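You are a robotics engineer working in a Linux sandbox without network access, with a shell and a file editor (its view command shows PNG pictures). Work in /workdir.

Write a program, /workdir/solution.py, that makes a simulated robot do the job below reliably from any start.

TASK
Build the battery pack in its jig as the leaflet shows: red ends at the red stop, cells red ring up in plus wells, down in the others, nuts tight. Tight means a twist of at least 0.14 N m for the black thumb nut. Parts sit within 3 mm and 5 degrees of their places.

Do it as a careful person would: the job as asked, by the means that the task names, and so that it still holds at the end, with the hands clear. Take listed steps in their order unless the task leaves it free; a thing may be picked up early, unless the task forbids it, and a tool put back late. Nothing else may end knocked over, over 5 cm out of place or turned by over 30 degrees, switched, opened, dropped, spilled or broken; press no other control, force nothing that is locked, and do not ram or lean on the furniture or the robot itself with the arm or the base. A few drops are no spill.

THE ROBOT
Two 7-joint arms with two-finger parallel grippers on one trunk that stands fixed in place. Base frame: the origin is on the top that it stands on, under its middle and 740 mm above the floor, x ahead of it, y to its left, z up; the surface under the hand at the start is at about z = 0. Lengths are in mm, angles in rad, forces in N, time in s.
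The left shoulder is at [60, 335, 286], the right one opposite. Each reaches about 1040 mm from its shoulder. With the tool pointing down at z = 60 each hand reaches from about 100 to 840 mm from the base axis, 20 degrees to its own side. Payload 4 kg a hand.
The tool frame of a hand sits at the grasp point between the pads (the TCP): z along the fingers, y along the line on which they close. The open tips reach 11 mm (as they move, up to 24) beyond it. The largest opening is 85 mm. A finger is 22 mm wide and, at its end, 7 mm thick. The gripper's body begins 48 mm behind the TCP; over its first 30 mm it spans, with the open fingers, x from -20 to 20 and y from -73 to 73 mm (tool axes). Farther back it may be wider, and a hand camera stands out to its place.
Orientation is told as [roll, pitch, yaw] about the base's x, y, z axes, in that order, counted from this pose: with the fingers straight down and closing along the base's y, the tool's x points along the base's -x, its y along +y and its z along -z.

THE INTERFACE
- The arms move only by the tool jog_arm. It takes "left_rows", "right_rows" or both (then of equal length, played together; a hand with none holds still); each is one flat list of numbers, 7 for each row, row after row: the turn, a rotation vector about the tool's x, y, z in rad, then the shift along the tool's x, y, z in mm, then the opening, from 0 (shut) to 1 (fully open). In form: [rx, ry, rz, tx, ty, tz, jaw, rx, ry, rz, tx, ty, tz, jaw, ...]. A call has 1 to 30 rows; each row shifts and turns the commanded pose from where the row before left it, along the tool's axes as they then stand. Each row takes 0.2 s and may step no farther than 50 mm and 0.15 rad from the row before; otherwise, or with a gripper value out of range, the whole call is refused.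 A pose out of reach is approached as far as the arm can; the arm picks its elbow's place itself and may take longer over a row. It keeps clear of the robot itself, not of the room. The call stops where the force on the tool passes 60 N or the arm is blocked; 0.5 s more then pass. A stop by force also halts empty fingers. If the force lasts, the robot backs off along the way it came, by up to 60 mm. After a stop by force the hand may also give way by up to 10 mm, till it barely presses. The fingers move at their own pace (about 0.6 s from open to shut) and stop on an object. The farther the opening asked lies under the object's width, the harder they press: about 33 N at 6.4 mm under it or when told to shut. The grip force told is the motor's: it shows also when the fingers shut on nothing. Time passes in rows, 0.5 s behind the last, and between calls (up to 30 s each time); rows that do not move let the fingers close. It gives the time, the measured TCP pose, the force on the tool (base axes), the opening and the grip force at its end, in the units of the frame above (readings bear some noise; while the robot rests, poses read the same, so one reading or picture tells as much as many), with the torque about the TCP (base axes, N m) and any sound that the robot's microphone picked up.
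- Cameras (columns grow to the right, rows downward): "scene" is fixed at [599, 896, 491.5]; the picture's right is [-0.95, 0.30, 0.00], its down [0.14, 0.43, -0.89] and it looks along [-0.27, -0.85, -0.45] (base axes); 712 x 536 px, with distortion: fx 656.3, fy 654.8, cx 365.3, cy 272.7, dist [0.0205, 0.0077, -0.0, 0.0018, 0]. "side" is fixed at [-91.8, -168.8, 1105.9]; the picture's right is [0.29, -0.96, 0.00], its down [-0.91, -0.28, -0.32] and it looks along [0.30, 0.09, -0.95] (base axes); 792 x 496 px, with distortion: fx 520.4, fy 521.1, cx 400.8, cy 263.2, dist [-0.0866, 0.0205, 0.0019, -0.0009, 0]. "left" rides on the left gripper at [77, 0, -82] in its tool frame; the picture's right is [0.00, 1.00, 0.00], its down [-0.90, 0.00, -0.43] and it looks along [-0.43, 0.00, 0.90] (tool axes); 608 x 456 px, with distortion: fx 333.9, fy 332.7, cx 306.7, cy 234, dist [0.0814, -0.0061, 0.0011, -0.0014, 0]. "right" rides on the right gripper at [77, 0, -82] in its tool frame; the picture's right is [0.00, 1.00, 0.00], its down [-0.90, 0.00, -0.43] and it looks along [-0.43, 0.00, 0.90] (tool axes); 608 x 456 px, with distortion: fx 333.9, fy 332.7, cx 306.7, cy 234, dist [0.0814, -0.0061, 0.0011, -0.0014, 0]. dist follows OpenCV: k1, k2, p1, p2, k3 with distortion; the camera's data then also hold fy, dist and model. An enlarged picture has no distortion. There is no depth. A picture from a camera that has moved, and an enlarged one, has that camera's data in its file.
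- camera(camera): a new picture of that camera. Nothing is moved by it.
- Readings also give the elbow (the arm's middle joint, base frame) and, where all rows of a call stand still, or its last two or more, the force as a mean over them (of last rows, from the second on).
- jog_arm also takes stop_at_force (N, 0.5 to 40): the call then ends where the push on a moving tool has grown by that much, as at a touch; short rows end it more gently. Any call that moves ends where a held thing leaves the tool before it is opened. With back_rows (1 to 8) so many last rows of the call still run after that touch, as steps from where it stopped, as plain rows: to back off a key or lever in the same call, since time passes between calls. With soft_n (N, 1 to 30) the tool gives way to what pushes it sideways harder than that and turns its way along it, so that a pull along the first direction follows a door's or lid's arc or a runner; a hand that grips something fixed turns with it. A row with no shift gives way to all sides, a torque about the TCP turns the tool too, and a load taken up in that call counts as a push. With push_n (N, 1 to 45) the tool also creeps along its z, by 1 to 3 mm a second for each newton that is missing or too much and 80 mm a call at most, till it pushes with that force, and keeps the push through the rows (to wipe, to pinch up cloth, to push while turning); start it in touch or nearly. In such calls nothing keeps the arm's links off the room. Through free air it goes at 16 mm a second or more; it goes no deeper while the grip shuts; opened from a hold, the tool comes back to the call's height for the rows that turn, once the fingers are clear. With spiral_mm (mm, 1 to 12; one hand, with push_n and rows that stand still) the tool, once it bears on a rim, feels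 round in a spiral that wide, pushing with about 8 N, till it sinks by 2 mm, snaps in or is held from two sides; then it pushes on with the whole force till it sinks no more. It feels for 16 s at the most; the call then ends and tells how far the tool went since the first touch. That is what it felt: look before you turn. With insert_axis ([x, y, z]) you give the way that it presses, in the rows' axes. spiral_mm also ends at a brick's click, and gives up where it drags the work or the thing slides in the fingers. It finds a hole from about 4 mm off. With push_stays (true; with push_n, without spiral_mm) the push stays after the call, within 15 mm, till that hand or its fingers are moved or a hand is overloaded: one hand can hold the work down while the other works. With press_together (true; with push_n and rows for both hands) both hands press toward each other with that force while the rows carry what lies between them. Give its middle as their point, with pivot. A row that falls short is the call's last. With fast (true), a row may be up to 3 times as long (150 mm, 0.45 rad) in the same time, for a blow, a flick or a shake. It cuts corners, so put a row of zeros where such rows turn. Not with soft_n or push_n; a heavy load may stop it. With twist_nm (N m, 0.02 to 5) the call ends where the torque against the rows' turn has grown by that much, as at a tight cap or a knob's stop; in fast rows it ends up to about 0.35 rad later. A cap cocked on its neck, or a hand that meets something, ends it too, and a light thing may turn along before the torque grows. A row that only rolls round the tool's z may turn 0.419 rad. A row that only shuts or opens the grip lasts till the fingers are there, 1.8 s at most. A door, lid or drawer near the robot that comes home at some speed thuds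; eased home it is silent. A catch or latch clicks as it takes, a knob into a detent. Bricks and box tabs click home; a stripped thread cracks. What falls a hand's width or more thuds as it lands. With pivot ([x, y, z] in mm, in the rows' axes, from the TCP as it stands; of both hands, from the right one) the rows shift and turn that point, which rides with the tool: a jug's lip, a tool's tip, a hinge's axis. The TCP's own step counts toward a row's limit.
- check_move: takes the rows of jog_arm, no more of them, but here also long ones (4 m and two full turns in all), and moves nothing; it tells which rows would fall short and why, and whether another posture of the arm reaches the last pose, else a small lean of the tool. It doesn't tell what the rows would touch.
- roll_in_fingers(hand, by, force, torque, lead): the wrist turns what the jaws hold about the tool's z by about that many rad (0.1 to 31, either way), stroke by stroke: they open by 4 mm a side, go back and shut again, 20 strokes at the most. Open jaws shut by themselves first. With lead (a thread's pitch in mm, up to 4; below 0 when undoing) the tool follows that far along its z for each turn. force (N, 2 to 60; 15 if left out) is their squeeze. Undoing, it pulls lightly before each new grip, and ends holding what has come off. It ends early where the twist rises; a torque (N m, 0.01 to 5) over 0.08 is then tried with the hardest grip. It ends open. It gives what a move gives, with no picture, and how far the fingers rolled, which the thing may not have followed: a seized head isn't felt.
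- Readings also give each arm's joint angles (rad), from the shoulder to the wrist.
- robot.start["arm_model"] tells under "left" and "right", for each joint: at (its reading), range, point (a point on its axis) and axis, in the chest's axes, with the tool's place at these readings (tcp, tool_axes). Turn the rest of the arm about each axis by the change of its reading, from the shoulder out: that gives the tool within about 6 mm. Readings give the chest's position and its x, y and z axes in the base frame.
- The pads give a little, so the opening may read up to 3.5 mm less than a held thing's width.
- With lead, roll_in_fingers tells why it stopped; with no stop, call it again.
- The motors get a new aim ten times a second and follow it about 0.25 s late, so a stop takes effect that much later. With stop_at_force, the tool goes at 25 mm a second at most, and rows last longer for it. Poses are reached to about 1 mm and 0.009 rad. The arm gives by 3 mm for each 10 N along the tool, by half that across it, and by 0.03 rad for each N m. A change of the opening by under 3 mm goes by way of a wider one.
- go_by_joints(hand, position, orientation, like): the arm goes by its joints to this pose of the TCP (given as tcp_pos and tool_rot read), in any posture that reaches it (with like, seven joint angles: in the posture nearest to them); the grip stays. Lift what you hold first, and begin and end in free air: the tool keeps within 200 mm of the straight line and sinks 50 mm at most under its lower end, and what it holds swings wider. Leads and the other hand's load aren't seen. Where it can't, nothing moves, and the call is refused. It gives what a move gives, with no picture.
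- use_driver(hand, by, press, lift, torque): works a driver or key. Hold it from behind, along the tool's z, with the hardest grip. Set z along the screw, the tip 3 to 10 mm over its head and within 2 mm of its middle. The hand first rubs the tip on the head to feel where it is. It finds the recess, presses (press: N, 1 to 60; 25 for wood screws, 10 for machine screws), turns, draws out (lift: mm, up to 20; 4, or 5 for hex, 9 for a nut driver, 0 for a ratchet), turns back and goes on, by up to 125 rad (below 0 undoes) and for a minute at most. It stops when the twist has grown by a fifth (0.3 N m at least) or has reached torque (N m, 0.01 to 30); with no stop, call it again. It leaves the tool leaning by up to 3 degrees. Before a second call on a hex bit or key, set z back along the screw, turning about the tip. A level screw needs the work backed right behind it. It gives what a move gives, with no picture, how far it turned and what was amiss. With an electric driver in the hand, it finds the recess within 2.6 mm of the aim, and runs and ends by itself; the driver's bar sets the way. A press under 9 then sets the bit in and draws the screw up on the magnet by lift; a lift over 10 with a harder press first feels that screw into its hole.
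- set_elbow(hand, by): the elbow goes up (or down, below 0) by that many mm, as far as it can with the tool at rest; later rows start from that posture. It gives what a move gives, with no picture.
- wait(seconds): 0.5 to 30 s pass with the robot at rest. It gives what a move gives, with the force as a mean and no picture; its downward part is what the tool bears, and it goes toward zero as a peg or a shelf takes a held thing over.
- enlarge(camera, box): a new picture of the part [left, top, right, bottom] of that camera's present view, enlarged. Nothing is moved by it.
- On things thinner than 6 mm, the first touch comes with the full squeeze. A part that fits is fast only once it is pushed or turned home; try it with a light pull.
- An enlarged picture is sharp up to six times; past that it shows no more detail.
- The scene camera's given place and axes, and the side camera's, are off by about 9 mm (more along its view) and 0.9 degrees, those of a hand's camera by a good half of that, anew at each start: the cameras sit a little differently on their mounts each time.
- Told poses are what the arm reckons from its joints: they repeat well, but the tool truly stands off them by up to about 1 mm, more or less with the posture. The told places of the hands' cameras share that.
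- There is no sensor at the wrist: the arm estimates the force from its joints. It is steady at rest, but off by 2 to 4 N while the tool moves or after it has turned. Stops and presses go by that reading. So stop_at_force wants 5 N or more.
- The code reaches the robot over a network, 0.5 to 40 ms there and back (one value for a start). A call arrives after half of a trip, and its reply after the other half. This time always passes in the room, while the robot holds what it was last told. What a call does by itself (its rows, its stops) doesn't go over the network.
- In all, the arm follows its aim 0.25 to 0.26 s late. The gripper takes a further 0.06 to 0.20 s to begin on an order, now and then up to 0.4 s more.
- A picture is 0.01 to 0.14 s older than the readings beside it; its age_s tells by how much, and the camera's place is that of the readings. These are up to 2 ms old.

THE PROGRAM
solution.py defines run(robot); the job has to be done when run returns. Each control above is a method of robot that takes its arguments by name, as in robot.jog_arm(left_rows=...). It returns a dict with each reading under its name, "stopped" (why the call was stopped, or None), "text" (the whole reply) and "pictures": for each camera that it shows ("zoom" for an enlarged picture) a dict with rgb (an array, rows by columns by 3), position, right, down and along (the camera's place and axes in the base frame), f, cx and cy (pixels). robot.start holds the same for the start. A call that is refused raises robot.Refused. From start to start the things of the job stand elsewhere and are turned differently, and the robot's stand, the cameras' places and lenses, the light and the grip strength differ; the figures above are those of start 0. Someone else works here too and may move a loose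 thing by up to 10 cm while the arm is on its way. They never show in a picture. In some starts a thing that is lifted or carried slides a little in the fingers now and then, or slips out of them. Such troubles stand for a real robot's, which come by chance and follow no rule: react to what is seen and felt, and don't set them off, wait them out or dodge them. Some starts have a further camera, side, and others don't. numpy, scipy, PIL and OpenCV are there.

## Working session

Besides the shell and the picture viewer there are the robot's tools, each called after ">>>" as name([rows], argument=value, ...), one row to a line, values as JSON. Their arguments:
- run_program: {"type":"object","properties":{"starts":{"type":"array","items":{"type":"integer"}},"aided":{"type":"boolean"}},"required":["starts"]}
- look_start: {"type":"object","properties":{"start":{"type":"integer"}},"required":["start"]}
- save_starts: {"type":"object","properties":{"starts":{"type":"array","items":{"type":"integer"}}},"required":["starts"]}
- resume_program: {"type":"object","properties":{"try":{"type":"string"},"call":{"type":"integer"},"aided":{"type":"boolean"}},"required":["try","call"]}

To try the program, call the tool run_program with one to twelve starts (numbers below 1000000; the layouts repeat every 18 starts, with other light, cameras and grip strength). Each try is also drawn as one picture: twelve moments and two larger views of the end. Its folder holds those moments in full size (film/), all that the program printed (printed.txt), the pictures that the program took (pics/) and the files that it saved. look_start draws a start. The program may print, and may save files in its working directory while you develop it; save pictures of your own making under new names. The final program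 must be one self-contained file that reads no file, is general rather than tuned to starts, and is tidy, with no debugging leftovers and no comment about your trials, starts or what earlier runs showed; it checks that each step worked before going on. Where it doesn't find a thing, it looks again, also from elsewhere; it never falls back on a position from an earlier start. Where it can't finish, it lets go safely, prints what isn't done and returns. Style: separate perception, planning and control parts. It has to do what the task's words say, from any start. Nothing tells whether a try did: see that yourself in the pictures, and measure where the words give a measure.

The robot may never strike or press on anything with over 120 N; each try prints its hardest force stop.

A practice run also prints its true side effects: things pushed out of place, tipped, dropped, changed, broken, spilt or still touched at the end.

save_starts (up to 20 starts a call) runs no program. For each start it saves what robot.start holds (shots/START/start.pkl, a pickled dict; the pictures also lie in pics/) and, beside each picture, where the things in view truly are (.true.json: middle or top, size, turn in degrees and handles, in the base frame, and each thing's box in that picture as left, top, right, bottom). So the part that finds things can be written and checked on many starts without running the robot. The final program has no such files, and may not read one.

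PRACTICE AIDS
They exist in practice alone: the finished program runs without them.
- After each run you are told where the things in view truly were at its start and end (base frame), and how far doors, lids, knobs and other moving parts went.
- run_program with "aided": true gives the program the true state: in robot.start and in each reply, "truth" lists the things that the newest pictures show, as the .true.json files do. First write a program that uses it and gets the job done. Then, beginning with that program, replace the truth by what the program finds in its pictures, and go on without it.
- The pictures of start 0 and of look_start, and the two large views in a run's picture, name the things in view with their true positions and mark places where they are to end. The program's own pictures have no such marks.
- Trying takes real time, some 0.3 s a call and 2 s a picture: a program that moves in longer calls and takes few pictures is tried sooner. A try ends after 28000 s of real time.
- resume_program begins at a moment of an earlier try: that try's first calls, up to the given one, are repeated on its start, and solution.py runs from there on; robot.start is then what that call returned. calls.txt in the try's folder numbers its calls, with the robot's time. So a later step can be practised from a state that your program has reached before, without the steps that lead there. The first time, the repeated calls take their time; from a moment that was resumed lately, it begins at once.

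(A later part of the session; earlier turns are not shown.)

```bash
cd /workdir && cat src/10_geometry.py src/20_shapes.py
```

```text
import copy
import functools
import itertools
import math
from dataclasses import dataclass, field

import cv2
import numpy as np
from scipy.spatial.transform import Rotation

# =============================================================================
# Geometry. Lengths are mm, angles rad; a pose is a 4 x 4 matrix.
# =============================================================================

X, Y, Z = np.eye(3)
PI = math.pi


def unit(v):
    v = np.asarray(v, float)
    return v / np.maximum(np.linalg.norm(v, axis=-1, keepdims=True), 1e-12)


def norm(v):
    return float(np.linalg.norm(v))


def wrap(angle):
    return (angle + PI) % (2 * PI) - PI


def pose(rotation=None, at=(0, 0, 0)):
    result = np.eye(4)
    if rotation is not None:
        result[:3, :3] = rotation
    result[:3, 3] = at
    return result


def shift(x, y=None, z=None):
    return pose(at=x if y is None else (x, y, z))


def rotation_of(vector):
    return cv2.Rodrigues(np.asarray(vector, float).reshape(3, 1))[0]


def vector_of(rotation):
    return Rotation.from_matrix(rotation[:3, :3]).as_rotvec()


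def turn(axis, angle):
    return pose(rotation_of(np.asarray(axis, float) * angle))


def spins(axis, angles):
    """Rotation matrices about y (axis 1) or z (axis 2)."""
    i, j = (2, 0) if axis == 1 else (0, 1)
    result = np.zeros(angles.shape + (3, 3))
    result[..., axis, axis] = 1
    result[..., i, i] = result[..., j, j] = np.cos(angles)
    result[..., j, i] = np.sin(angles)
    result[..., i, j] = -result[..., j, i]
    return result


def inv(a):
    return pose(a[:3, :3].T, -a[:3, :3].T @ a[:3, 3])


def carry(a, points):
    return np.asarray(points, float) @ a[:3, :3].T + a[:3, 3]


def between(a, b):
    """Shift and rotation vector, in base axes, that take pose a to pose b."""
    return np.r_[b[:3, 3] - a[:3, 3], vector_of(b[:3, :3] @ a[:3, :3].T)]


def moved(a, step):
    """The inverse of between: pose a shifted, and turned about its own origin."""
    return pose(rotation_of(step[3:]) @ a[:3, :3], a[:3, 3] + step[:3])


def swing(a, b):
    """The shortest rotation that takes direction a to direction b."""
    axis = np.cross(a, b)
    if norm(axis) < 1e-6 and np.dot(a, b) < 0:
        return rotation_of(PI * unit(np.cross(a, X if abs(a[0]) < 0.9 else Y)))
    return rotation_of(unit(axis) * math.atan2(norm(axis), np.dot(a, b)))


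def heading(a):
    return math.atan2(a[1, 0], a[0, 0])


def ray_of(angle):
    return np.array([math.cos(angle), math.sin(angle), 0.0])


TABLE, GREY, DARK, WHITE, RED, ORANGE, COPPER, BLUE, MINT, GREEN, OTHER = range(11)


@dataclass
class Solid:
    """A box or a cylinder along its z. Marks are paint or holes: seen, never bumped."""
    pose: np.ndarray
    half: tuple
    round: bool
    colour: int
    mark: bool = False

    def corners(self, swell=0.0):
        outline = [ray_of(k * PI / 7)[:2] for k in range(14)] if self.round else [(1, 1), (1, -1), (-1, 1), (-1, -1)]
        return carry(self.pose, np.array([(*xy, z) for xy in outline for z in (1, -1)]) * np.add(self.half, swell))


def box(xs, ys, zs, colour=OTHER, mark=False):
    spans = np.array([(-s, s) if np.isscalar(s) else s for s in (xs, ys, zs)], float)
    return Solid(shift(spans.mean(1)), np.abs(spans[:, 1] - spans[:, 0]) / 2, False, colour, mark)


def rod(start, end, radius, colour=OTHER, mark=False):
    start, end = np.array(start, float), np.array(end, float)
    frame = pose(swing(Z, unit(end - start)), (start + end) / 2)
    return Solid(frame, (radius, radius, norm(end - start) / 2), True, colour, mark)


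def peg(x, y, zs, radius, colour=OTHER, mark=False):
    return rod((x, y, zs[0]), (x, y, zs[1]), radius, colour, mark)


def spot(centre, normal, radius, colour):
    centre = np.array(centre, float)
    return rod(centre, centre + 0.02 * np.array(normal), radius, colour, True)


def patch(xs, ys, z, colour):
    return box(xs, ys, (z - 0.02, z + 0.02), colour, True)


def placed(frame, solids):
    return [Solid(frame @ s.pose, s.half, s.round, s.colour, s.mark) for s in solids]


@dataclass
class Surface:
    """Small patches that tile what shows of a shape."""
    points: np.ndarray
    normals: np.ndarray
    areas: np.ndarray
    colours: np.ndarray


class Shape:
    """A union of solids, with ray casts, distances and sample points."""

    def __init__(self, solids):
        self.solids = list(solids)
        poses = np.array([s.pose for s in self.solids]).reshape(-1, 4, 4)
        self.axes, self.centres = poses[:, :3, :3], poses[:, :3, 3]
        self.half = np.array([s.half for s in self.solids], float).reshape(-1, 3)
        self.round = np.array([s.round for s in self.solids], bool)
        self.colours = np.array([s.colour for s in self.solids], int)
        self.reach = np.linalg.norm(self.half, axis=1)
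        self.bulk = [s for s in self.solids if not s.mark]

    def local(self, points, chosen):
        return (points[None] - self.centres[chosen, None]) @ self.axes[chosen]

    def cast(self, eye, rays, swell=0.0):
        """Range to, and index of, the first solid along each unit ray (inf and -1 for none)."""
        offsets = self.centres - eye
        along = offsets @ rays.T
        near = (offsets ** 2).sum(1)[:, None] - along ** 2 < (self.reach[:, None] + 2 * swell) ** 2
        solid, ray = np.nonzero(near)
        start = np.einsum("kj,kji->ki", -offsets, self.axes)[solid]
        way = np.einsum("nj,nji->ni", rays[ray], self.axes[solid])
        way[np.abs(way) < 1e-9] = 1e-9
        half = self.half[solid] + swell
        first, last = (-np.sign(way) * half - start) / way, (np.sign(way) * half - start) / way
        enter, leave = first.max(1), last.min(1)
        tube = self.round[solid]
        a = (way[tube, :2] ** 2).sum(1)
        b = (way[tube, :2] * start[tube, :2]).sum(1)
        square = b * b - a * ((start[tube, :2] ** 2).sum(1) - half[tube, 0] ** 2)
        root = np.sqrt(np.maximum(square, 0))
        enter[tube] = np.where(square > 0, np.maximum(enter[tube], (-b - root) / a), np.inf)
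        leave[tube] = np.minimum(leave[tube], (-b + root) / a)
        hit = np.nonzero((enter < leave) & (enter > 0))[0]
        hit = hit[np.argsort(-enter[hit])]
        ranges, index = np.full(len(rays), np.inf), np.full(len(rays), -1)
        ranges[ray[hit]], index[ray[hit]] = enter[hit], solid[hit]
        return ranges, index

    def distance(self, points, within=60.0):
        """Signed distance of each point to the shape, cut off at within."""
        low, high = points.min(0), points.max(0)
        outside = np.maximum(np.maximum(low - self.centres, self.centres - high), 0)
        chosen = np.linalg.norm(outside, axis=1) < self.reach + within
        if not chosen.any():
            return np.full(len(points), within)
        local = self.local(points, chosen)
        over = np.abs(local) - self.half[chosen, None]
        tube = self.round[chosen]
        over[tube, :, 0] = np.hypot(local[tube, :, 0], local[tube, :, 1]) - self.half[chosen][tube, :1]
        over[tube, :, 1] = -1e3
        gaps = np.sqrt((np.maximum(over, 0) ** 2).sum(2)) + np.minimum(over.max(2), 0)
        return np.minimum(gaps.min(0), within)

    def skin(self, spacing):
        """Points spread over the surface."""
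        found = []
        for s in self.bulk:
            ticks = [np.linspace(-h, h, int(math.ceil(2 * h / spacing)) + 1) for h in s.half]
            grid = np.array(list(itertools.product(*ticks)))
            grid = grid[(np.abs(grid) > np.array(s.half) - 1e-6).any(1)]
            if s.round:
                scale = np.abs(grid[:, :2]).max(1) / np.maximum(np.hypot(grid[:, 0], grid[:, 1]), 1e-9)
                grid[:, :2] *= scale[:, None]
            found.append(carry(s.pose, grid))
        return np.vstack(found)

    def surface(self, spacing):
        def middles(half):
            count = math.ceil(2 * half / spacing)
            return (np.arange(count) * 2 + 1 - count) * half / count, 2 * half / count

        rows = []
        for s in self.solids:
            ticks, steps = zip(*(middles(h) for h in s.half))
            patches = []
            for axis, side in itertools.product((2,) if s.round else range(3), (1, -1)):
                face = [(side * s.half[i],) if i == axis else ticks[i] for i in range(3)]
                patches += [(point, side * np.eye(3)[axis], math.prod(steps) / steps[axis])
                            for point in itertools.product(*face) if not s.round or norm(point[:2]) < s.half[0]]
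            if s.round:
                count = max(6, round(2 * PI * s.half[0] / spacing))
                for k, z in itertools.product(range(count), ticks[2]):
                    out = ray_of(2 * PI * k / count)
                    patches.append((out * s.half[0] + z * Z, out, 2 * PI * s.half[0] / count * steps[2]))
            rows += [np.r_[carry(s.pose, point), s.pose[:3, :3] @ out, area, s.colour]
                     for point, out, area in patches if area > 0.3]
        rows = np.array(rows)
        rows = rows[self.distance(rows[:, :3] + 0.2 * rows[:, 3:6]) > 0.195]
        return Surface(rows[:, :3], rows[:, 3:6], rows[:, 6], rows[:, 7].astype(int))

    def edges(self, eye, spacing):
        """Points on all edges and on the cylinders' outlines as seen from eye, with tangents."""
        points, tangents = [], []

        def line(solid, a, b):
            count = max(2, round(norm(b - a) / spacing))
            points.append(carry(solid.pose, a + np.outer((np.arange(count) + 0.5) / count, b - a)))
            tangents.append(np.tile(solid.pose[:3, :3] @ unit(b - a), (count, 1)))

        for s in self.solids:
            half = np.array(s.half)
            thin = half < 0.05
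            if s.round:
                count = max(12, round(2 * PI * half[0] / spacing))
                angles = np.arange(count) * 2 * PI / count
                ring = np.c_[np.cos(angles), np.sin(angles), np.zeros(count)]
                for end in (1,) if thin[2] else (1, -1):
                    points.append(carry(s.pose, ring * half[0] + end * half[2] * Z))
                    tangents.append(np.cross(Z, ring) @ s.pose[:3, :3].T)
                seen = carry(inv(s.pose), eye)
                if not thin[2] and norm(seen[:2]) > half[0]:
                    for side in (1, -1):
                        rim = half[0] * ray_of(math.atan2(seen[1], seen[0])
                                               + side * math.acos(half[0] / norm(seen[:2])))
                        line(s, rim - half[2] * Z, rim + half[2] * Z)
                continue
            for axis in np.nonzero(~thin)[0]:
                signs = [(0,) if i == axis else (1,) if thin[i] else (1, -1) for i in range(3)]
                for corner in itertools.product(*signs):
                    run = np.eye(3)[axis] * half[axis]
                    line(s, half * corner - run, half * corner + run)
        return np.vstack(points), np.vstack(tangents)


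# =============================================================================
# What the robot and the things of the job look like
# =============================================================================

DOWN = np.diag([-1.0, 1.0, -1.0])                     # the tool's axes when it points down
CAMERA = shift(77, 0, -82) @ turn(Y, -0.4447) @ turn(Z, PI / 2)
CAMERA_FOCAL, CAMERA_SIZE = 334.0, np.array([608, 456])
FULL_OPENING = 85.2


def tip_reach(opening):
    """How far the finger tips stand beyond the TCP."""
    return math.sqrt(57.5 ** 2 - (opening / 2 - 5.7) ** 2) - 33.3


def finger_pad():
    """The visible end of a finger; its origin lies on the gripping face, at the tip."""
    return [box(11.19, (0, 1.43), (-37.8, -3.7), DARK), box(11.19, (1.43, 6.5), (-37.8, -3.7), GREY),
            box(8, (0, 1.43), (-3.7, 0), DARK), box(8, (1.43, 6.5), (-3.7, 0), GREY),
            box(7.16, (6.5, 13.5), (-37.8, -8), DARK), box(7.16, (1.4, 6.5), (-38.8, -37.8), DARK)]


OPEN_FINGERS = Shape(solid for spin in (0, PI) for solid in
                     placed(turn(Z, spin) @ shift(0, 42.98, 10.74) @ turn(X, 0.0028), finger_pad()))


def hand_parts(opening):
    """The hand in the tool frame: groups of solids, each with the room that it wants around it."""
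    def bar(a, b, half_width):
        a, b = np.r_[0, a], np.r_[0, b]
        along = unit(b - a)
        frame = pose(np.c_[X, np.cross(along, X), along], (a + b) / 2)
        return Solid(frame, (half_width, 6.3, norm(b - a) / 2 + 5), False, DARK)

    half, tip = opening / 2, tip_reach(opening)
    pivot = np.array([half + 7.5, tip - 44.5])
    knuckle = pivot + (18, -6.5)
    swung = 0.699 - math.atan2(pivot[0] - 13.2, pivot[1] + 77.8) - 0.119
    driver = np.array([30.6 + 31.7 * math.cos(swung), -83.8 + 31.7 * math.sin(swung)])
    pad = [box(11.2, (half, half + 6.6), (tip - 38, tip), DARK),
           box(7.2, (half + 6.6, half + 13.6), (tip - 38, tip - 6.5), DARK)]
    linkage = [bar(pivot, knuckle, 15), bar((13.2, -77.8), pivot, 18), bar(knuckle, driver, 14)]
    body = [box(15, 24, (-70, -48), DARK), box(16, 42, (-102, -68), DARK), peg(0, 0, (-200, -101), 38, DARK),
            box((66, 99), 14, (-116, -85), DARK), box((38, 70), 7, (-128, -106), DARK),
            box((30, 80), 47, (-166, -142), WHITE), box((-55, -30), 15, (-120, -83), DARK)]
    return [(pad + placed(turn(Z, PI), pad), 0.0), (linkage + placed(turn(Z, PI), linkage), 2.5), (body, 7.0)]


def hand_solids(opening):
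    return [solid for solids, _ in hand_parts(opening) for solid in solids]


@functools.lru_cache(maxsize=None)
def hand_probes(opening):
    """Points on the hand, each with the room that it wants around it."""
    groups = [(Shape(solids).skin(7.6 + 1.6 * room), room) for solids, room in hand_parts(opening)]
    return np.vstack([points for points, _ in groups]), np.concatenate([np.full(len(p), r) for p, r in groups])


CAMERA_MAST = [peg(0, 0, (0, 100), 48, GREY), box((-115, 78), 30, (88, 135), DARK), peg(0, 0, (100, 1100), 22, DARK)]


@dataclass(eq=False)
class Grip:
    """The tool's pose in a part's frame, and the part's width between the pads."""
    pose: np.ndarray
    width: float
    cost: float = 0.0


@dataclass(eq=False)
class Kind:
    """A sort of thing. It is spotted by its key colour, may rest with any of ups pointing up,
    and looks the same under each of twins. Its origin is the middle of its underside."""
    name: str
    solids: list
    key: int
    count: int = 1
    ups: tuple = (Z,)
    twins: tuple = (np.eye(4),)
    round: bool = False
    grips: list = field(default_factory=list)

    def __post_init__(self):
        self.shape = Shape(self.solids)
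        self.size = float(np.ptp(self.shape.skin(12), axis=0).max())
        self.skin = self.shape.skin(max(4.0, self.size / 18))
        self.surface = surface = self.shape.surface(max(3.4, self.size / 22))
        self.middle = np.average(surface.points, axis=0, weights=surface.areas)
        self.face = surface.areas.sum() / 4
        keyed = surface.areas * (surface.colours == self.key)
        self.key_area, self.key_middle = keyed.sum(), np.average(surface.points, axis=0, weights=keyed)

    def alike(self, a, b, within, angle):
        """Whether two poses look about the same."""
        if norm(carry(a, self.middle) - carry(b, self.middle)) > within:
            return False
        if self.round:
            return a[:3, 2] @ b[:3, 2] > math.cos(angle)
        return min(norm(between(a @ twin, b)[3:]) for twin in self.twins) < angle

    def unspun(self, where):
        """The same pose; for a round thing that does not stand, with its y level and its x upward."""
        if not self.round or abs(where[2, 2]) > 0.9998:
            return where
        return where @ turn(Z, math.atan2(where[2, 1], where[2, 0]))

    def resting(self, up):
        """The pose in which it lies on z = 0 with that side up and its middle over the origin."""
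        turned = pose(swing(up, Z)) @ shift(-self.middle)
        return shift(0, 0, -carry(turned, self.skin)[:, 2].min()) @ turned

    def pinched(self, up, closing, width, levels, offsets=(0,), cost=0.0):
        """Adds grips for when it rests with that side up: the tips end at levels over its
        underside, at offsets along it, with the tool upright or leaning."""
        foot = carry(inv(self.resting(up)), np.zeros(3))
        foot += closing * ((Z * width / 2 - foot) @ closing)
        for (rank, level), offset, lean, side in itertools.product(
                enumerate(levels), offsets, np.radians(np.arange(-45, 46, 15)), (1, -1)):
            z = rotation_of(closing * lean) @ -up
            x = np.cross(side * closing, z)
            tip = foot + offset * np.cross(up, closing) + up * (level + 6 * abs(math.sin(lean)))
            tip += 5 * np.sign(round(x @ up, 3)) * x
            self.grips.append(Grip(pose(np.c_[x, side * closing, z], tip - z * tip_reach(width)), width,
                                   cost + 0.5 * rank + abs(offset) / 50 + 1.5 * abs(lean)))
        return self


POST_X, WELL_X, POCKET_X = 84.0, [62.5 - 25 * k for k in range(6)], [50.0, 0.0, -50.0]
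THREAD_PITCH, THREAD_LENGTH = 0.7, 2.9                # a nut first sits this far over its seat
NUT_TORQUE = 0.2                                      # N m; 0.14 counts as tight
HALF_TURN = (np.eye(4), turn(Z, PI))
ANY_TURN = tuple(turn(Z, k * PI / 6) for k in range(12))
ANY_SIDE = (Z, -Z, Y, -Y)
ALONG = (0, -24, 24, -50, 50)


def post_holes(z, radius):
    return [spot((side * POST_X, 0, z), Z, radius, OTHER) for side in (1, -1)]


def end_stop(colour):
    return [box((94, 107), 23.2, (8, 24), colour), box((76.5, 94), (17, 23.2), (8, 24), colour),
            box((76.5, 94), (-23.2, -17), (8, 24), colour)]


def post(x):
    return [peg(x, 0, (36, 59.5), 3.8), peg(x, 0, (59.5, 92), 2.0), peg(x, 0, (92, 107), 2.1, WHITE)]


JIG = Kind("jig", [box(128, 42, (0, 8), GREY)] + end_stop(RED) + placed(turn(Z, PI), end_stop(WHITE)), RED)

CASE = Kind("cell case", [box((-93, 76), 16, (0, 36), DARK), box((76, 93), 16, (0, 4), DARK),
                          box((76, 93), 16, (4, 36), RED)] + post(POST_X) + post(-POST_X)
            + [spot((x, 16 * side, 23.5), side * Y, 8.1, WHITE if k % 2 else RED)
               for k, x in enumerate(WELL_X) for side in (1, -1)], RED, ups=(Z, Y, -Y))
CASE.pinched(Z, Y, 32, (17, 23), ALONG).pinched(Y, Z, 36, (12,), ALONG).pinched(-Y, Z, 36, (12,), ALONG)

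CELL = Kind("cell", [peg(0, 0, (0, 56), 10.5, MINT), peg(0, 0, (56, 70), 10.5, RED),
                     peg(0, 0, (70, 70.5), 4, WHITE), spot((0, 0, 0), -Z, 8.7, OTHER)], RED, 6, (Z, X, -Z), ANY_TURN, True)
CELL.pinched(Z, Y, 21, (46, 53)).pinched(-Z, Y, 21, (46, 53)).pinched(X, Y, 21, (2.5, 6), (-19, 19, 0))

FRAME = Kind("cell frame", [box(93, 16, (0, 19.4), WHITE)] + post_holes(19.4, 2.45)
             + [patch((x - 20.5, x + 20.5), 7.5, 19.4, OTHER) for x in POCKET_X]
             + [spot((x, 0, 0), -Z, 10.8, OTHER) for x in WELL_X], WHITE, 1, (Z, -Z, Y), HALF_TURN)
FRAME.pinched(Z, Y, 32, (4, 9), ALONG).pinched(-Z, Y, 32, (4,), ALONG).pinched(Y, Z, 19.4, (14,), ALONG)

LINK = Kind("cell link", [box(20, 7, (0, 1.8), COPPER), box(17, 6, (1.8, 13.8), ORANGE)],
            ORANGE, 3, (Z, Y, -Z), HALF_TURN)
LINK.pinched(Z, Y, 12, (6.8,)).pinched(Z, X, 34, (6.8,), cost=1.0)
LINK.pinched(Y, X, 40, (1.5, 4)).pinched(-Z, X, 40, (1.5, 4)).pinched(-Z, Y, 14, (3,), cost=1.0)

BOARD = Kind("balance board", [box(93, 16, (0, 1.8), GREEN), peg(POST_X, 0, (1.8, 9), 7.45, RED),
                               peg(-POST_X, 0, (1.8, 9), 7.45, DARK), patch((66, 76), 11.2, 1.8, RED),
                               box(11, (-14.4, -6), (1.8, 7.5), WHITE)] + post_holes(9, 2.35), GREEN, ups=(Z, -Z))
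BOARD.pinched(Z, Y, 32, (-5, -2.5, 0.3), ALONG).pinched(-Z, Y, 32, (2,), ALONG)

COVER = Kind("pack cover", [box(93, 19.5, (17, 20), BLUE), box(93, (17, 19.5), (0, 17), BLUE),
                            box(93, (-19.5, -17), (0, 17), BLUE), patch(50, 13, 20, WHITE)] + post_holes(20, 2.5),
             BLUE, 1, (Z, -Z, Y), HALF_TURN)
COVER.pinched(Z, Y, 39, (6, 10), ALONG).pinched(-Z, Y, 39, (2,), ALONG).pinched(Y, Z, 20, (20,), ALONG)

NUT = Kind("thumb nut", [peg(0, 0, (0, 11), 9.9, DARK), spot((0, 0, 11), Z, 2.3, OTHER)], DARK, 2, (Z, X),
           ANY_TURN, True)
NUT.pinched(Z, Y, 20, (2.5, 5)).pinched(X, Y, 20, (2.5, 5))

LEAFLET = Kind("leaflet", placed(shift(0, -96, 2) @ turn(X, 1.05), [box(210, (0, 303), (-3, 0), WHITE)])
               + [box(205, (-90, 96), (0, 3), WHITE)]
               + placed(shift(0, 78, 0) @ turn(X, 1.95), [box(130, (0, 190), (0, 50), WHITE)]), WHITE)
CELL_HOLDER = Kind("cell holder", [box(140, 105, (0, 6), GREY)]
                   + [solid for x in (35, 105) for y in (-70, 0, 70)
                      for solid in (peg(x, y, (6, 22), 16, GREY), spot((x, y, 22), Z, 11.3, DARK))], GREY)
PARTS_HOLDER = Kind("parts holder", [box(145, 110, (0, 6), GREY)], GREY, twins=HALF_TURN)
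BOARD_REST = Kind("board rest", [box((x - 6, x + 6), 14, (6, 18), GREY) for x in (-54, 54)], GREY)
BIN = Kind("bin", [box(78, 56, (0, 70), ORANGE)], ORANGE)
SPOOL = Kind("wire reel", [peg(0, 0, (0, 3), 35, DARK), peg(0, 0, (3, 47), 28, BLUE),
                           peg(0, 0, (47, 50), 35, DARK)], BLUE, round=True)

PARTS = (CASE, COVER, FRAME, BOARD, CELL, LINK, NUT)
TALL, PLATES = (LEAFLET, BIN, SPOOL), (CELL_HOLDER, PARTS_HOLDER, JIG)
SEARCH_ORDER = (LEAFLET, BIN) + PLATES + (CASE, COVER, FRAME, BOARD, SPOOL, CELL, LINK, NUT)
PACK = box(93, 19.5, (8, 122))                        # the room that the finished pack takes in the jig


@dataclass(eq=False)
class Slot:
    """A place in the pack: the seat in its base's frame, and the height over it at which the part first may touch."""
    name: str
    kind: Kind
    seat: np.ndarray
    entry: float
    base: Kind = CASE
    thing: "Thing" = None

    def holds(self, offset):
        """Whether a part that lies so far off the seat sits in it."""
        turned = math.acos(min(1, offset[2, 2])) if self.kind.round else min(
            norm(vector_of(offset @ twin)) for twin in self.kind.twins)
        x, y, z = carry(offset, self.kind.middle) - self.kind.middle
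        return math.hypot(x, y) < 2.3 and -2.5 < z < 2.2 + THREAD_LENGTH * (self.kind is NUT) and turned < 0.085


def leaflet_steps():
    """The pack's places in the leaflet's order. The red ends lie toward +x."""
    return ([Slot("the case in the jig", CASE, shift(0, 0, 8), 16, JIG)]
            + [Slot(f"a cell, ring up, in well {k + 1}", CELL, shift(WELL_X[k], 0, 4), 32) for k in (0, 2, 4)]
            + [Slot(f"a cell, ring down, in well {k + 1}", CELL, shift(WELL_X[k], 0, 74.5) @ turn(X, PI), 32)
               for k in (1, 3, 5)]
            + [Slot("the frame", FRAME, shift(0, 0, 59.6), 48)]
            + [Slot(f"link {k + 1}", LINK, shift(x, 0, 74.5), 6) for k, x in enumerate(POCKET_X)]
            + [Slot("the balance board", BOARD, shift(0, 0, 89), 19),
               Slot("the cover", COVER, shift(0, 0, 82.2), 14)]
            + [Slot(f"the nut at the {end} end", NUT, shift(x, 0, 102.2), 7)
               for end, x in (("red", POST_X), ("white", -POST_X))])
```

```bash
cd /workdir && cat src/30_vision.py src/40_world.py
```

```text
# =============================================================================
# Perception: pictures, colours, and fitting shapes to them
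# =============================================================================

TABLE_RGB = np.array([50.0, 77.0, 76.0])

# Per colour, in a picture balanced on the table top: log(R/G), log(B/G) and
# log brightness as (mean, spread), and the correlation of the first two.
PALETTE = [
    (TABLE, (-0.38, 0.07), (-0.01, 0.04), (4.35, 0.30), 0.0),
    (GREY, (-0.02, 0.06), (0.04, 0.035), (4.45, 0.25), 0.0),
    (DARK, (0.0, 0.10), (0.02, 0.07), (3.55, 0.38), 0.0),
    (WHITE, (0.03, 0.05), (-0.05, 0.035), (4.95, 0.35), 0.0),
    (RED, (0.95, 0.22), (-0.10, 0.09), (4.75, 0.40), -0.5),
    (ORANGE, (0.55, 0.10), (-0.65, 0.20), (4.80, 0.45), -0.5),
    (COPPER, (0.85, 0.14), (-0.65, 0.22), (4.30, 0.45), -0.3),
    (BLUE, (-0.45, 0.17), (0.48, 0.10), (4.60, 0.45), -0.4),
    (MINT, (-0.42, 0.10), (-0.15, 0.04), (4.65, 0.35), 0.2),
    (GREEN, (-0.70, 0.15), (-0.37, 0.08), (4.30, 0.30), 0.8),
]


# How far a pixel of one colour (inner key) may pass for a surface of another, given shade and gloss.
PASSES_FOR = {GREY: {DARK: 0.4, WHITE: 0.5}, DARK: {GREY: 0.3}, WHITE: {GREY: 0.4}, RED: {COPPER: 0.6, ORANGE: 0.2},
              ORANGE: {COPPER: 0.9, RED: 0.2}, COPPER: {ORANGE: 0.9, RED: 0.8}, MINT: {GREEN: 0.3}, GREEN: {MINT: 0.3},
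              OTHER: dict.fromkeys(range(GREY, OTHER + 1), 0.5) | {TABLE: 0.3}}
LIKENESS = np.array([[PASSES_FOR.get(surface, {}).get(pixel, float(pixel == surface))
                      for surface in range(OTHER + 1)] for pixel in range(OTHER + 1)], np.float32)


def colour_odds(rgb):
    """Probability of each colour (last axis) for balanced RGB values."""
    logs = np.log(np.maximum(rgb, 0) + np.float32(6))
    features = logs[..., 0] - logs[..., 1], logs[..., 2] - logs[..., 1], logs.max(-1)
    odds = np.full(rgb.shape[:-1] + (OTHER + 1,), 0.3, np.float32)
    for colour, *bells, link in PALETTE:
        a, b, v = [(f - np.float32(mean)) / np.float32(spread) for f, (mean, spread) in zip(features, bells)]
        if colour == DARK:
            v = np.maximum(v, 0)
        squares = (a * a + b * b - 2 * link * a * b) / (1 - link * link) + v * v
        volume = math.prod(spread for _, spread in bells) * math.sqrt(1 - link * link)
        odds[..., colour] = (1 + squares / 10) ** -6.5 / volume
    return odds / odds.sum(-1, keepdims=True)


def table_tone(rgb):
    """The table top's colour in a picture, or None where too little of it shows."""
    small = cv2.resize(rgb.astype(np.float32), None, fx=0.25, fy=0.25, interpolation=cv2.INTER_AREA) + 1
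    red, blue = small[..., 0] / small[..., 1], small[..., 2] / small[..., 1]
    teal = (red > 0.5) & (red < 0.8) & (blue > 0.85) & (blue < 1.25) & (small[..., 1] > 30)
    return np.median(small[teal], axis=0) - 1 if teal.mean() > 0.1 else None


class View:
    """An undistorted, colour-balanced picture with its camera's pose."""

    def __init__(self, picture, tone, mount=None, station=None, wobble=(0.3, 0.001)):
        self.focal = np.array([picture["f"], picture.get("fy", picture["f"])], float)
        self.centre = np.array([picture["cx"], picture["cy"]], float)
        rgb = np.asarray(picture["rgb"], np.float32)
        if picture.get("dist") is not None:
            matrix = np.vstack([np.c_[np.diag(self.focal), self.centre], Z])
            rgb = cv2.undistort(rgb, matrix, np.asarray(picture["dist"], float))
        self.rgb = rgb * (TABLE_RGB / tone).astype(np.float32)
        self.size = np.array(rgb.shape[1::-1])
        axes = Rotation.from_matrix(np.c_[picture["right"], picture["down"], picture["along"]]).as_matrix()
        self.told = pose(axes, picture["position"])
        self.pose = self.told if mount is None else self.told @ mount
        self.station, self.wobble = station, wobble
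        self.robot = []
        self.blockers = Shape([])
        self._blurred, self._odds = {}, None

    @property
    def eye(self):
        return self.pose[:3, 3]

    @property
    def odds(self):
        if self._odds is None:
            self._odds = colour_odds(self.blurred(1.0))
        return self._odds

    def blurred(self, sigma):
        if sigma not in self._blurred:
            self._blurred[sigma] = cv2.GaussianBlur(self.rgb, (0, 0), sigma)
        return self._blurred[sigma]

    def project(self, points):
        local = carry(inv(self.pose), points)
        return local[..., :2] / np.maximum(local[..., 2:], 1.0) * self.focal + self.centre

    def rays(self, pixels):
        flat = (np.asarray(pixels, float) - self.centre) / self.focal
        return unit(np.concatenate([flat, np.ones_like(flat[..., :1])], -1)) @ self.pose[:3, :3].T

    def at_height(self, pixels, z):
        rays = self.rays(pixels)
        return self.eye + rays * ((z - self.eye[2]) / np.minimum(rays[..., 2:], -0.02))

    def scale(self, point):
        """Pixels for each mm at a point."""
        return self.focal[0] / max((point - self.eye) @ self.pose[:3, 2], 20.0)

    def holds(self, pixels, rim=1.0):
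        return ((pixels >= rim) & (pixels <= self.size - 1 - rim)).all(-1)

    def cast(self, shape, where, pixels):
        return shape.cast(carry(inv(where), self.eye), self.rays(pixels) @ where[:3, :3])

    def silhouette(self, bodies):
        """The pixels covered by convex bodies, each given by its corners."""
        mask = np.zeros(self.size[::-1], np.uint8)
        back = inv(self.pose)
        for corners in bodies:
            local = carry(back, corners)
            front, behind = local[local[:, 2] > 15], local[local[:, 2] <= 15]
            if len(front):
                share = (front[:, None, 2:] - 15) / (front[:, None, 2:] - behind[:, 2:])
                local = np.vstack([front, (front[:, None] + share * (behind - front[:, None])).reshape(-1, 3)])
                pixels = local[:, :2] / local[:, 2:] * self.focal + self.centre
                cv2.fillConvexPoly(mask, cv2.convexHull(np.round(pixels).astype(np.int32)), 1)
        return mask > 0


@dataclass
class Guess:
    """A shape's pose to be fitted, with its spread along and about the axes of frame."""
    shape: Shape
    pose: np.ndarray
    spread: tuple
    frame: np.ndarray = field(default_factory=lambda: np.eye(4))
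    support: float = 0.0
    count: int = 0
    doubt: np.ndarray = None


def visible_edges(view, guess, others):
    """Edge points of a guess that show as a change of colour: points, normals, colours on both sides."""
    shape, where = guess.shape, guess.pose
    scale = view.scale(where[:3, 3])
    points, tangents = shape.edges(carry(inv(where), view.eye), max(0.8, 6 / scale))
    world = carry(where, points)
    pixels = view.project(world)
    keep = view.holds(pixels, 4)
    points, tangents, world, pixels = points[keep], tangents[keep], world[keep], pixels[keep]
    normals = unit(view.project(world + tangents @ where[:3, :3].T * 0.1) - pixels)[:, ::-1] * [1, -1]
    ranges = np.linalg.norm(world - view.eye, axis=1)
    palette = np.r_[shape.colours, -1]
    sides = [view.cast(shape, where, pixels + normals * step) for step in (-0.3, 0.3, -2.0, 2.0)]
    colours = [palette[index] for _, index in sides]
    nearest = np.minimum(sides[0][0], sides[1][0])
    keep = (np.abs(nearest - ranges) < 0.3 + 3 / scale + 3 / math.sqrt(scale)) & (colours[0] != colours[1])
    keep &= (colours[0] == colours[2]) & (colours[1] == colours[3])
    keep &= view.blockers.cast(view.eye, view.rays(pixels), 0.8)[0] > ranges - 1
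    for other in others:
        keep &= view.cast(other.shape, other.pose, pixels)[0] > ranges - 1
    return points[keep], normals[keep], colours[0][keep], colours[1][keep]


def find_edges(view, pixels, normals, before, after, span):
    """Searches along each normal for the edge between two colours (-1: any but the other one)."""
    step = max(0.5, span / 14)
    pad = math.ceil(2.0 / step) if step < 1.5 else 2
    count = math.ceil(span / step) + pad + 1
    offsets = np.arange(-count, count + 1) * step
    line = pixels[:, None] + offsets[:, None] * normals[:, None]
    image = view.blurred(0.7 if step < 1.5 else 1.5)
    profile = 0
    for aside in (-1.5, 0, 1.5):
        spots = (line + aside * (normals[:, None, ::-1] * [1, -1])).astype(np.float32)
        profile = profile + cv2.remap(image, spots, None, cv2.INTER_CUBIC, borderMode=cv2.BORDER_REPLICATE) / 3
    slope = np.linalg.norm(profile[:, 2:] - profile[:, :-2], axis=2) / min(2 * step, 2.0)
    slope = np.pad(slope, ((0, 0), (1, 1)))
    odds = colour_odds(profile)
    odds[..., ORANGE] = odds[..., COPPER] = odds[..., ORANGE] + odds[..., COPPER]
    odds[..., DARK] += 0.3 * odds[..., GREY]
    odds[..., GREY] += 0.3 * (odds[..., DARK] + odds[..., WHITE])
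    odds[..., OTHER] = 0.5
    rows = np.arange(len(pixels))

    def fits(colour, opposite):
        own = odds[rows, :, np.where(colour < 0, opposite, colour)]
        return np.clip(np.where(colour[:, None] < 0, 1 - own, own), 0, 1) + 0.08

    inner = slice(pad, -pad)
    peak = (slope >= np.roll(slope, 1, 1)) & (slope >= np.roll(slope, -1, 1)) & (slope > 1.3)
    agree = fits(before, after)[:, :-2 * pad] * fits(after, before)[:, 2 * pad:]
    score = (peak * np.sqrt(slope))[:, inner] * agree * np.exp(-0.7 * (offsets[inner] / span) ** 2)
    best = score.argmax(1) + pad
    left, top, right = (slope[rows, best + k] for k in (-1, 0, 1))
    found = offsets[best] + step * 0.5 * (left - right) / np.minimum(left - 2 * top + right, -1e-6)
    trust = np.minimum(1, top / 4) * np.minimum(1, 4 * agree[rows, best - pad]) * (score.max(1) > 0)
    return pixels + found[:, None] * normals, trust


def fit(guesses, views, span):
    """Moves the guesses, and within their wobble the cameras, until the shapes' edges lie on the
    pictures' edges. Span is how far off, in mm, the edges may lie to begin with."""
    stations = list(dict.fromkeys(view.station for view in views))
    anchors = [next(v for v in views if v.station == s) for s in stations]
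    movers = guesses + anchors
    priors = [m.pose.copy() for m in movers]
    weights = [np.kron(np.eye(2), g.frame[:3, :3].T) / np.array(g.spread)[:, None] for g in guesses]
    weights += [np.diag(1 / np.repeat(view.wobble, 3)) for view in anchors]
    size = 6 * len(movers)
    spans = [span / 2.2 ** k for k in range(6) if span / 2.2 ** k > 0.35] + [0.3, 0.3]
    for span in spans:
        matches = []
        for (g, guess), view in itertools.product(enumerate(guesses), views):
            points, normals, before, after = visible_edges(view, guess, [o for o in guesses if o is not guess])
            if len(points) >= 6:
                scale = view.scale(guess.pose[:3, 3])
                reach = max(2.0, span * scale)
                edges, trust = find_edges(view, view.project(carry(guess.pose, points)), normals, before, after, reach)
                noise = math.hypot(0.3, 0.06 * scale, 0.1 * reach) * math.sqrt(max(1, len(points) / 40))
                matches.append((g, view, points, normals, edges, trust, reach, noise))
        for softness in (1.0, 0.5, 0.3, 0.25):
            normal, pull = np.zeros((size, size)), np.zeros(size)
            tally = np.zeros((len(guesses), 2))
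            for m, (mover, prior, weight) in enumerate(zip(movers, priors, weights)):
                block = slice(6 * m, 6 * m + 6)
                normal[block, block] = weight.T @ weight
                pull[block] = normal[block, block] @ between(mover.pose, prior)
            for g, view, points, normals, edges, trust, reach, noise in matches:
                world = carry(guesses[g].pose, points)
                local = carry(inv(view.pose), world)
                miss = ((edges - view.project(world)) * normals).sum(1)
                slant = normals * view.focal / local[:, 2:]
                slant = np.c_[slant, -(slant * local[:, :2]).sum(1) / local[:, 2]] @ view.pose[:3, :3].T
                rows = np.c_[slant, np.cross(world - guesses[g].pose[:3, 3], slant),
                             -slant, -np.cross(world - view.eye, slant)]
                share = trust / (1 + (miss / (softness * reach)) ** 2) ** 2 / noise ** 2
                index = np.r_[6 * g + np.arange(6), 6 * (len(guesses) + stations.index(view.station)) + np.arange(6)]
                normal[np.ix_(index, index)] += rows.T @ (rows * share[:, None])
                pull[index] += rows.T @ (share * miss)
                tally[g] += ((np.abs(miss) < 0.6 * reach) & (trust > 0.15)).sum(), len(miss)
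            steps = np.linalg.solve(normal, pull).reshape(-1, 6)
            for guess, step in zip(guesses, steps):
                guess.pose = moved(guess.pose, step)
            for view in views:
                view.pose = moved(view.pose, steps[len(guesses) + stations.index(view.station)])
    doubt = np.linalg.inv(normal)
    for g, guess in enumerate(guesses):
        guess.count = int(tally[g, 0])
        guess.support = tally[g, 0] / max(tally[g, 1], 16)
        guess.doubt = np.sqrt(np.diag(doubt)[6 * g:6 * g + 6])
    return doubt


def camera_mount(pairs):
    """How a hand's camera sits off its told place, from pairs of a whole view and close views of the open fingers."""
    wholes, closes = [whole for whole, _ in pairs], [view for _, views in pairs for view in views]
    best = 0.0, np.eye(4)
    for start, coarse in itertools.product((0, 4, -4), (True, False)):
        camera = shift(0, 0, start) @ CAMERA if coarse else shift(0, 0, start or 2) @ CAMERA @ best[1]
        for views, span in ((wholes, 10.0), (closes, 2.0))[not coarse:]:
            for view in views:
                view.pose, view.station, view.wobble = camera, None, (7, 0.01)
            fingers = Guess(OPEN_FINGERS, np.eye(4), (1e-3,) * 3 + (1e-6,) * 3)
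            fit([fingers], views, span)
            camera = views[0].pose
        best = max(best, (fingers.support, inv(CAMERA) @ camera), key=lambda found: found[0])
    return best
# =============================================================================
# Perception: what is where on the table
# =============================================================================

@dataclass(eq=False)
class Thing:
    kind: Kind
    pose: np.ndarray
    state: str = "loose"             # or "held", or "seated"

    @property
    def middle(self):
        return carry(self.pose, self.kind.middle)

    @property
    def skin(self):
        return carry(self.pose, self.kind.skin)


def fence(points):
    """The convex outline of points, as rows of inward normal and offset."""
    corners = cv2.convexHull(np.asarray(points, np.float32)[:, :2].copy())[:, 0].astype(float)
    normals = unit(np.roll(corners, -1, 0) - corners)[:, ::-1] * [-1, 1]
    return np.c_[normals, -(normals * corners).sum(1)]


def depth_in(outline, points):
    return (points[..., :2] @ outline[:, :2].T + outline[:, 2]).min(-1)


def in_sight(camera, points, screen=None):
    """Which points on the table a hand's camera at that pose shows well."""
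    local, ways = carry(inv(camera), points), points - camera[:3, 3]
    ranges = np.linalg.norm(ways, axis=1)
    good = (np.abs(local[:, :2]) * CAMERA_FOCAL < local[:, 2:] * (CAMERA_SIZE / 2 - 45)).all(1)
    good &= -ways[:, 2] > 0.68 * ranges
    if screen is not None:
        good[good] = screen.cast(camera[:3, 3], unit(ways[good]), 8.0)[0] > ranges[good] - 45
    return good


class World:
    """The things known so far, and how far the table reaches: walls may stand anywhere beyond it."""
    SHEET = (96, 121)
    GRID = np.c_[np.indices(SHEET).reshape(2, -1).T * 20.0 - (500, 1200), np.zeros(math.prod(SHEET))]

    def __init__(self, robot_ground):
        self.things, self.phantoms, self.lost_at = [], [], None
        self.floor = 285.0           # until the tall leaflet has been looked for, the arms stay above its height
        self.robot_ground = robot_ground
        self.table_seen, self.glimpsed, self.searched = np.zeros((3, len(self.GRID)), bool)
        self.table = self.room = fence(robot_ground)
        self.table_corners = robot_ground * [1, 1, 0]

    def of(self, kind):
        return [thing for thing in self.things if thing.kind is kind]

    def loose(self, kind=None):
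        return [t for t in self.things if t.kind in PARTS and t.state == "loose" and kind in (None, t.kind)]

    def missing(self, kinds=PARTS):
        return [kind for kind in kinds if len(self.of(kind)) < kind.count]

    def standing(self, without=()):
        return [thing for thing in self.things if thing.state != "held" and thing not in without]

    def solids(self, without=()):
        return [solid for thing in self.standing(without) for solid in placed(thing.pose, thing.kind.solids)]

    def seat(self, slot):
        return self.of(slot.base)[0].pose @ slot.seat

    def base(self, slot):
        """What a slot's part is set on: those things, and their shape as one."""
        first = self.of(slot.base)[0]
        things = [first] + [t for t in self.things if t.state == "seated" and t not in (first, slot.thing)
                            and first.kind is CASE]
        return things, Shape(s for t in things for s in placed(inv(first.pose) @ t.pose, t.kind.solids))

    def add_board_rest(self):
        """A board that lies high over the parts holder hides the rest under it."""
        for board in self.of(BOARD):
            if 13 < board.pose[2, 3] < 24 and board.pose[2, 2] > 0.99 and not self.of(BOARD_REST):
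                self.things.append(Thing(BOARD_REST, shift(board.pose[:3, 3] * [1, 1, 0]) @ turn(Z, heading(board.pose))))

    def levels(self, view, pixel):
        """The heights on which a thing seen at a pixel may lie."""
        ray = view.rays([pixel])
        reach = Shape(self.solids()).cast(view.eye, ray)[0][0]
        top = view.eye[2] + reach * ray[0, 2] if reach < np.inf else 0
        return [0, 7] + [top] * bool(14 < top < 130)

    def buried(self, thing):
        """Whether a thing would lie inside another one."""
        return Shape(self.solids([thing])).distance(thing.middle[None])[0] < -1

    def laid_flat(self, thing, where):
        """The nearest pose in which a thing rests level on what is known to be under it, or None."""
        kind = thing.kind
        where = kind.unspun(where)
        up = max(kind.ups, key=lambda u: abs(where[2, :3] @ u) if kind.twins is HALF_TURN and not u[2] else where[2, :3] @ u)
        up = up * np.sign(where[2, :3] @ up)
        if where[2, :3] @ up < 0.97:
            return None
        middle = carry(where, kind.middle)
        where = shift(middle) @ pose(swing(where[:3, :3] @ up, Z)) @ shift(-middle) @ where
        skin = carry(where, kind.skin)
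        foot = skin[skin[:, 2] < skin[:, 2].min() + 1.5]
        under = Shape(s for s in self.solids([thing]) if s.pose[2, 3] < foot[0, 2] + 5)
        eye = middle + 1e4 * Z
        rays = unit(foot - eye)
        tops = np.maximum(eye[2] + under.cast(eye, rays)[0] * rays[:, 2], 0)
        bearing = foot[tops > tops.max() - 1]
        if len(bearing) < len(foot) and not np.all([(bearing - middle) @ ray_of(k * PI / 6) > 1.5
                                                    for k in range(12)] @ np.ones(len(bearing))):
            return None
        drop = skin[:, 2].min() - tops.max()
        return shift(0, 0, -drop) @ where if abs(drop) < 8 else None

    def inside(self, points):
        return depth_in(self.room, points) + 20

    def table_points(self, rim=0.0):
        return self.GRID[depth_in(self.table, self.GRID) > rim]

    def unsearched(self):
        """Points of the table, and of the unknown around it, that no picture has shown well yet."""
        depth = depth_in(self.table, self.GRID)
        return self.GRID[~self.searched & ((depth > 0) | (depth > -150) & ~self.glimpsed)]

    def chart(self, view):
        """Notes what a view shows of the table top, and widens the known room by it."""
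        screen = Shape(view.robot + [s for t in self.things if t.kind in TALL for s in placed(t.pose, t.kind.solids)])
        self.searched |= in_sight(view.pose, self.GRID, screen)
        pixels, ways = view.project(self.GRID), unit(self.GRID - view.eye)
        shown = view.holds(pixels, 3) & (ways[:, 2] < -0.35) & (ways @ view.pose[:3, 2] > 0)
        shown[shown] = np.isinf(screen.cast(view.eye, ways[shown], 8.0)[0])
        self.glimpsed |= shown & (ways[:, 2] < -0.5)
        columns, rows = np.round(pixels[shown]).astype(int).T
        top = cv2.erode((view.odds[..., TABLE] > 0.6).astype(np.uint8), np.ones((3, 3), np.uint8))
        self.table_seen[shown] |= top[rows, columns] > 0
        solid = cv2.morphologyEx(self.table_seen.reshape(self.SHEET).astype(np.uint8), cv2.MORPH_OPEN, np.ones((2, 2)))
        _, labels, stats, _ = cv2.connectedComponentsWithStats(solid)
        points = self.GRID[((labels > 0) & (stats[labels, cv2.CC_STAT_AREA] > 25)).ravel()]
        if len(points):
            self.table, self.room = fence(points), fence(np.vstack([points, self.robot_ground]))
            self.table_corners = points[depth_in(self.table, points) < 0.1]
```

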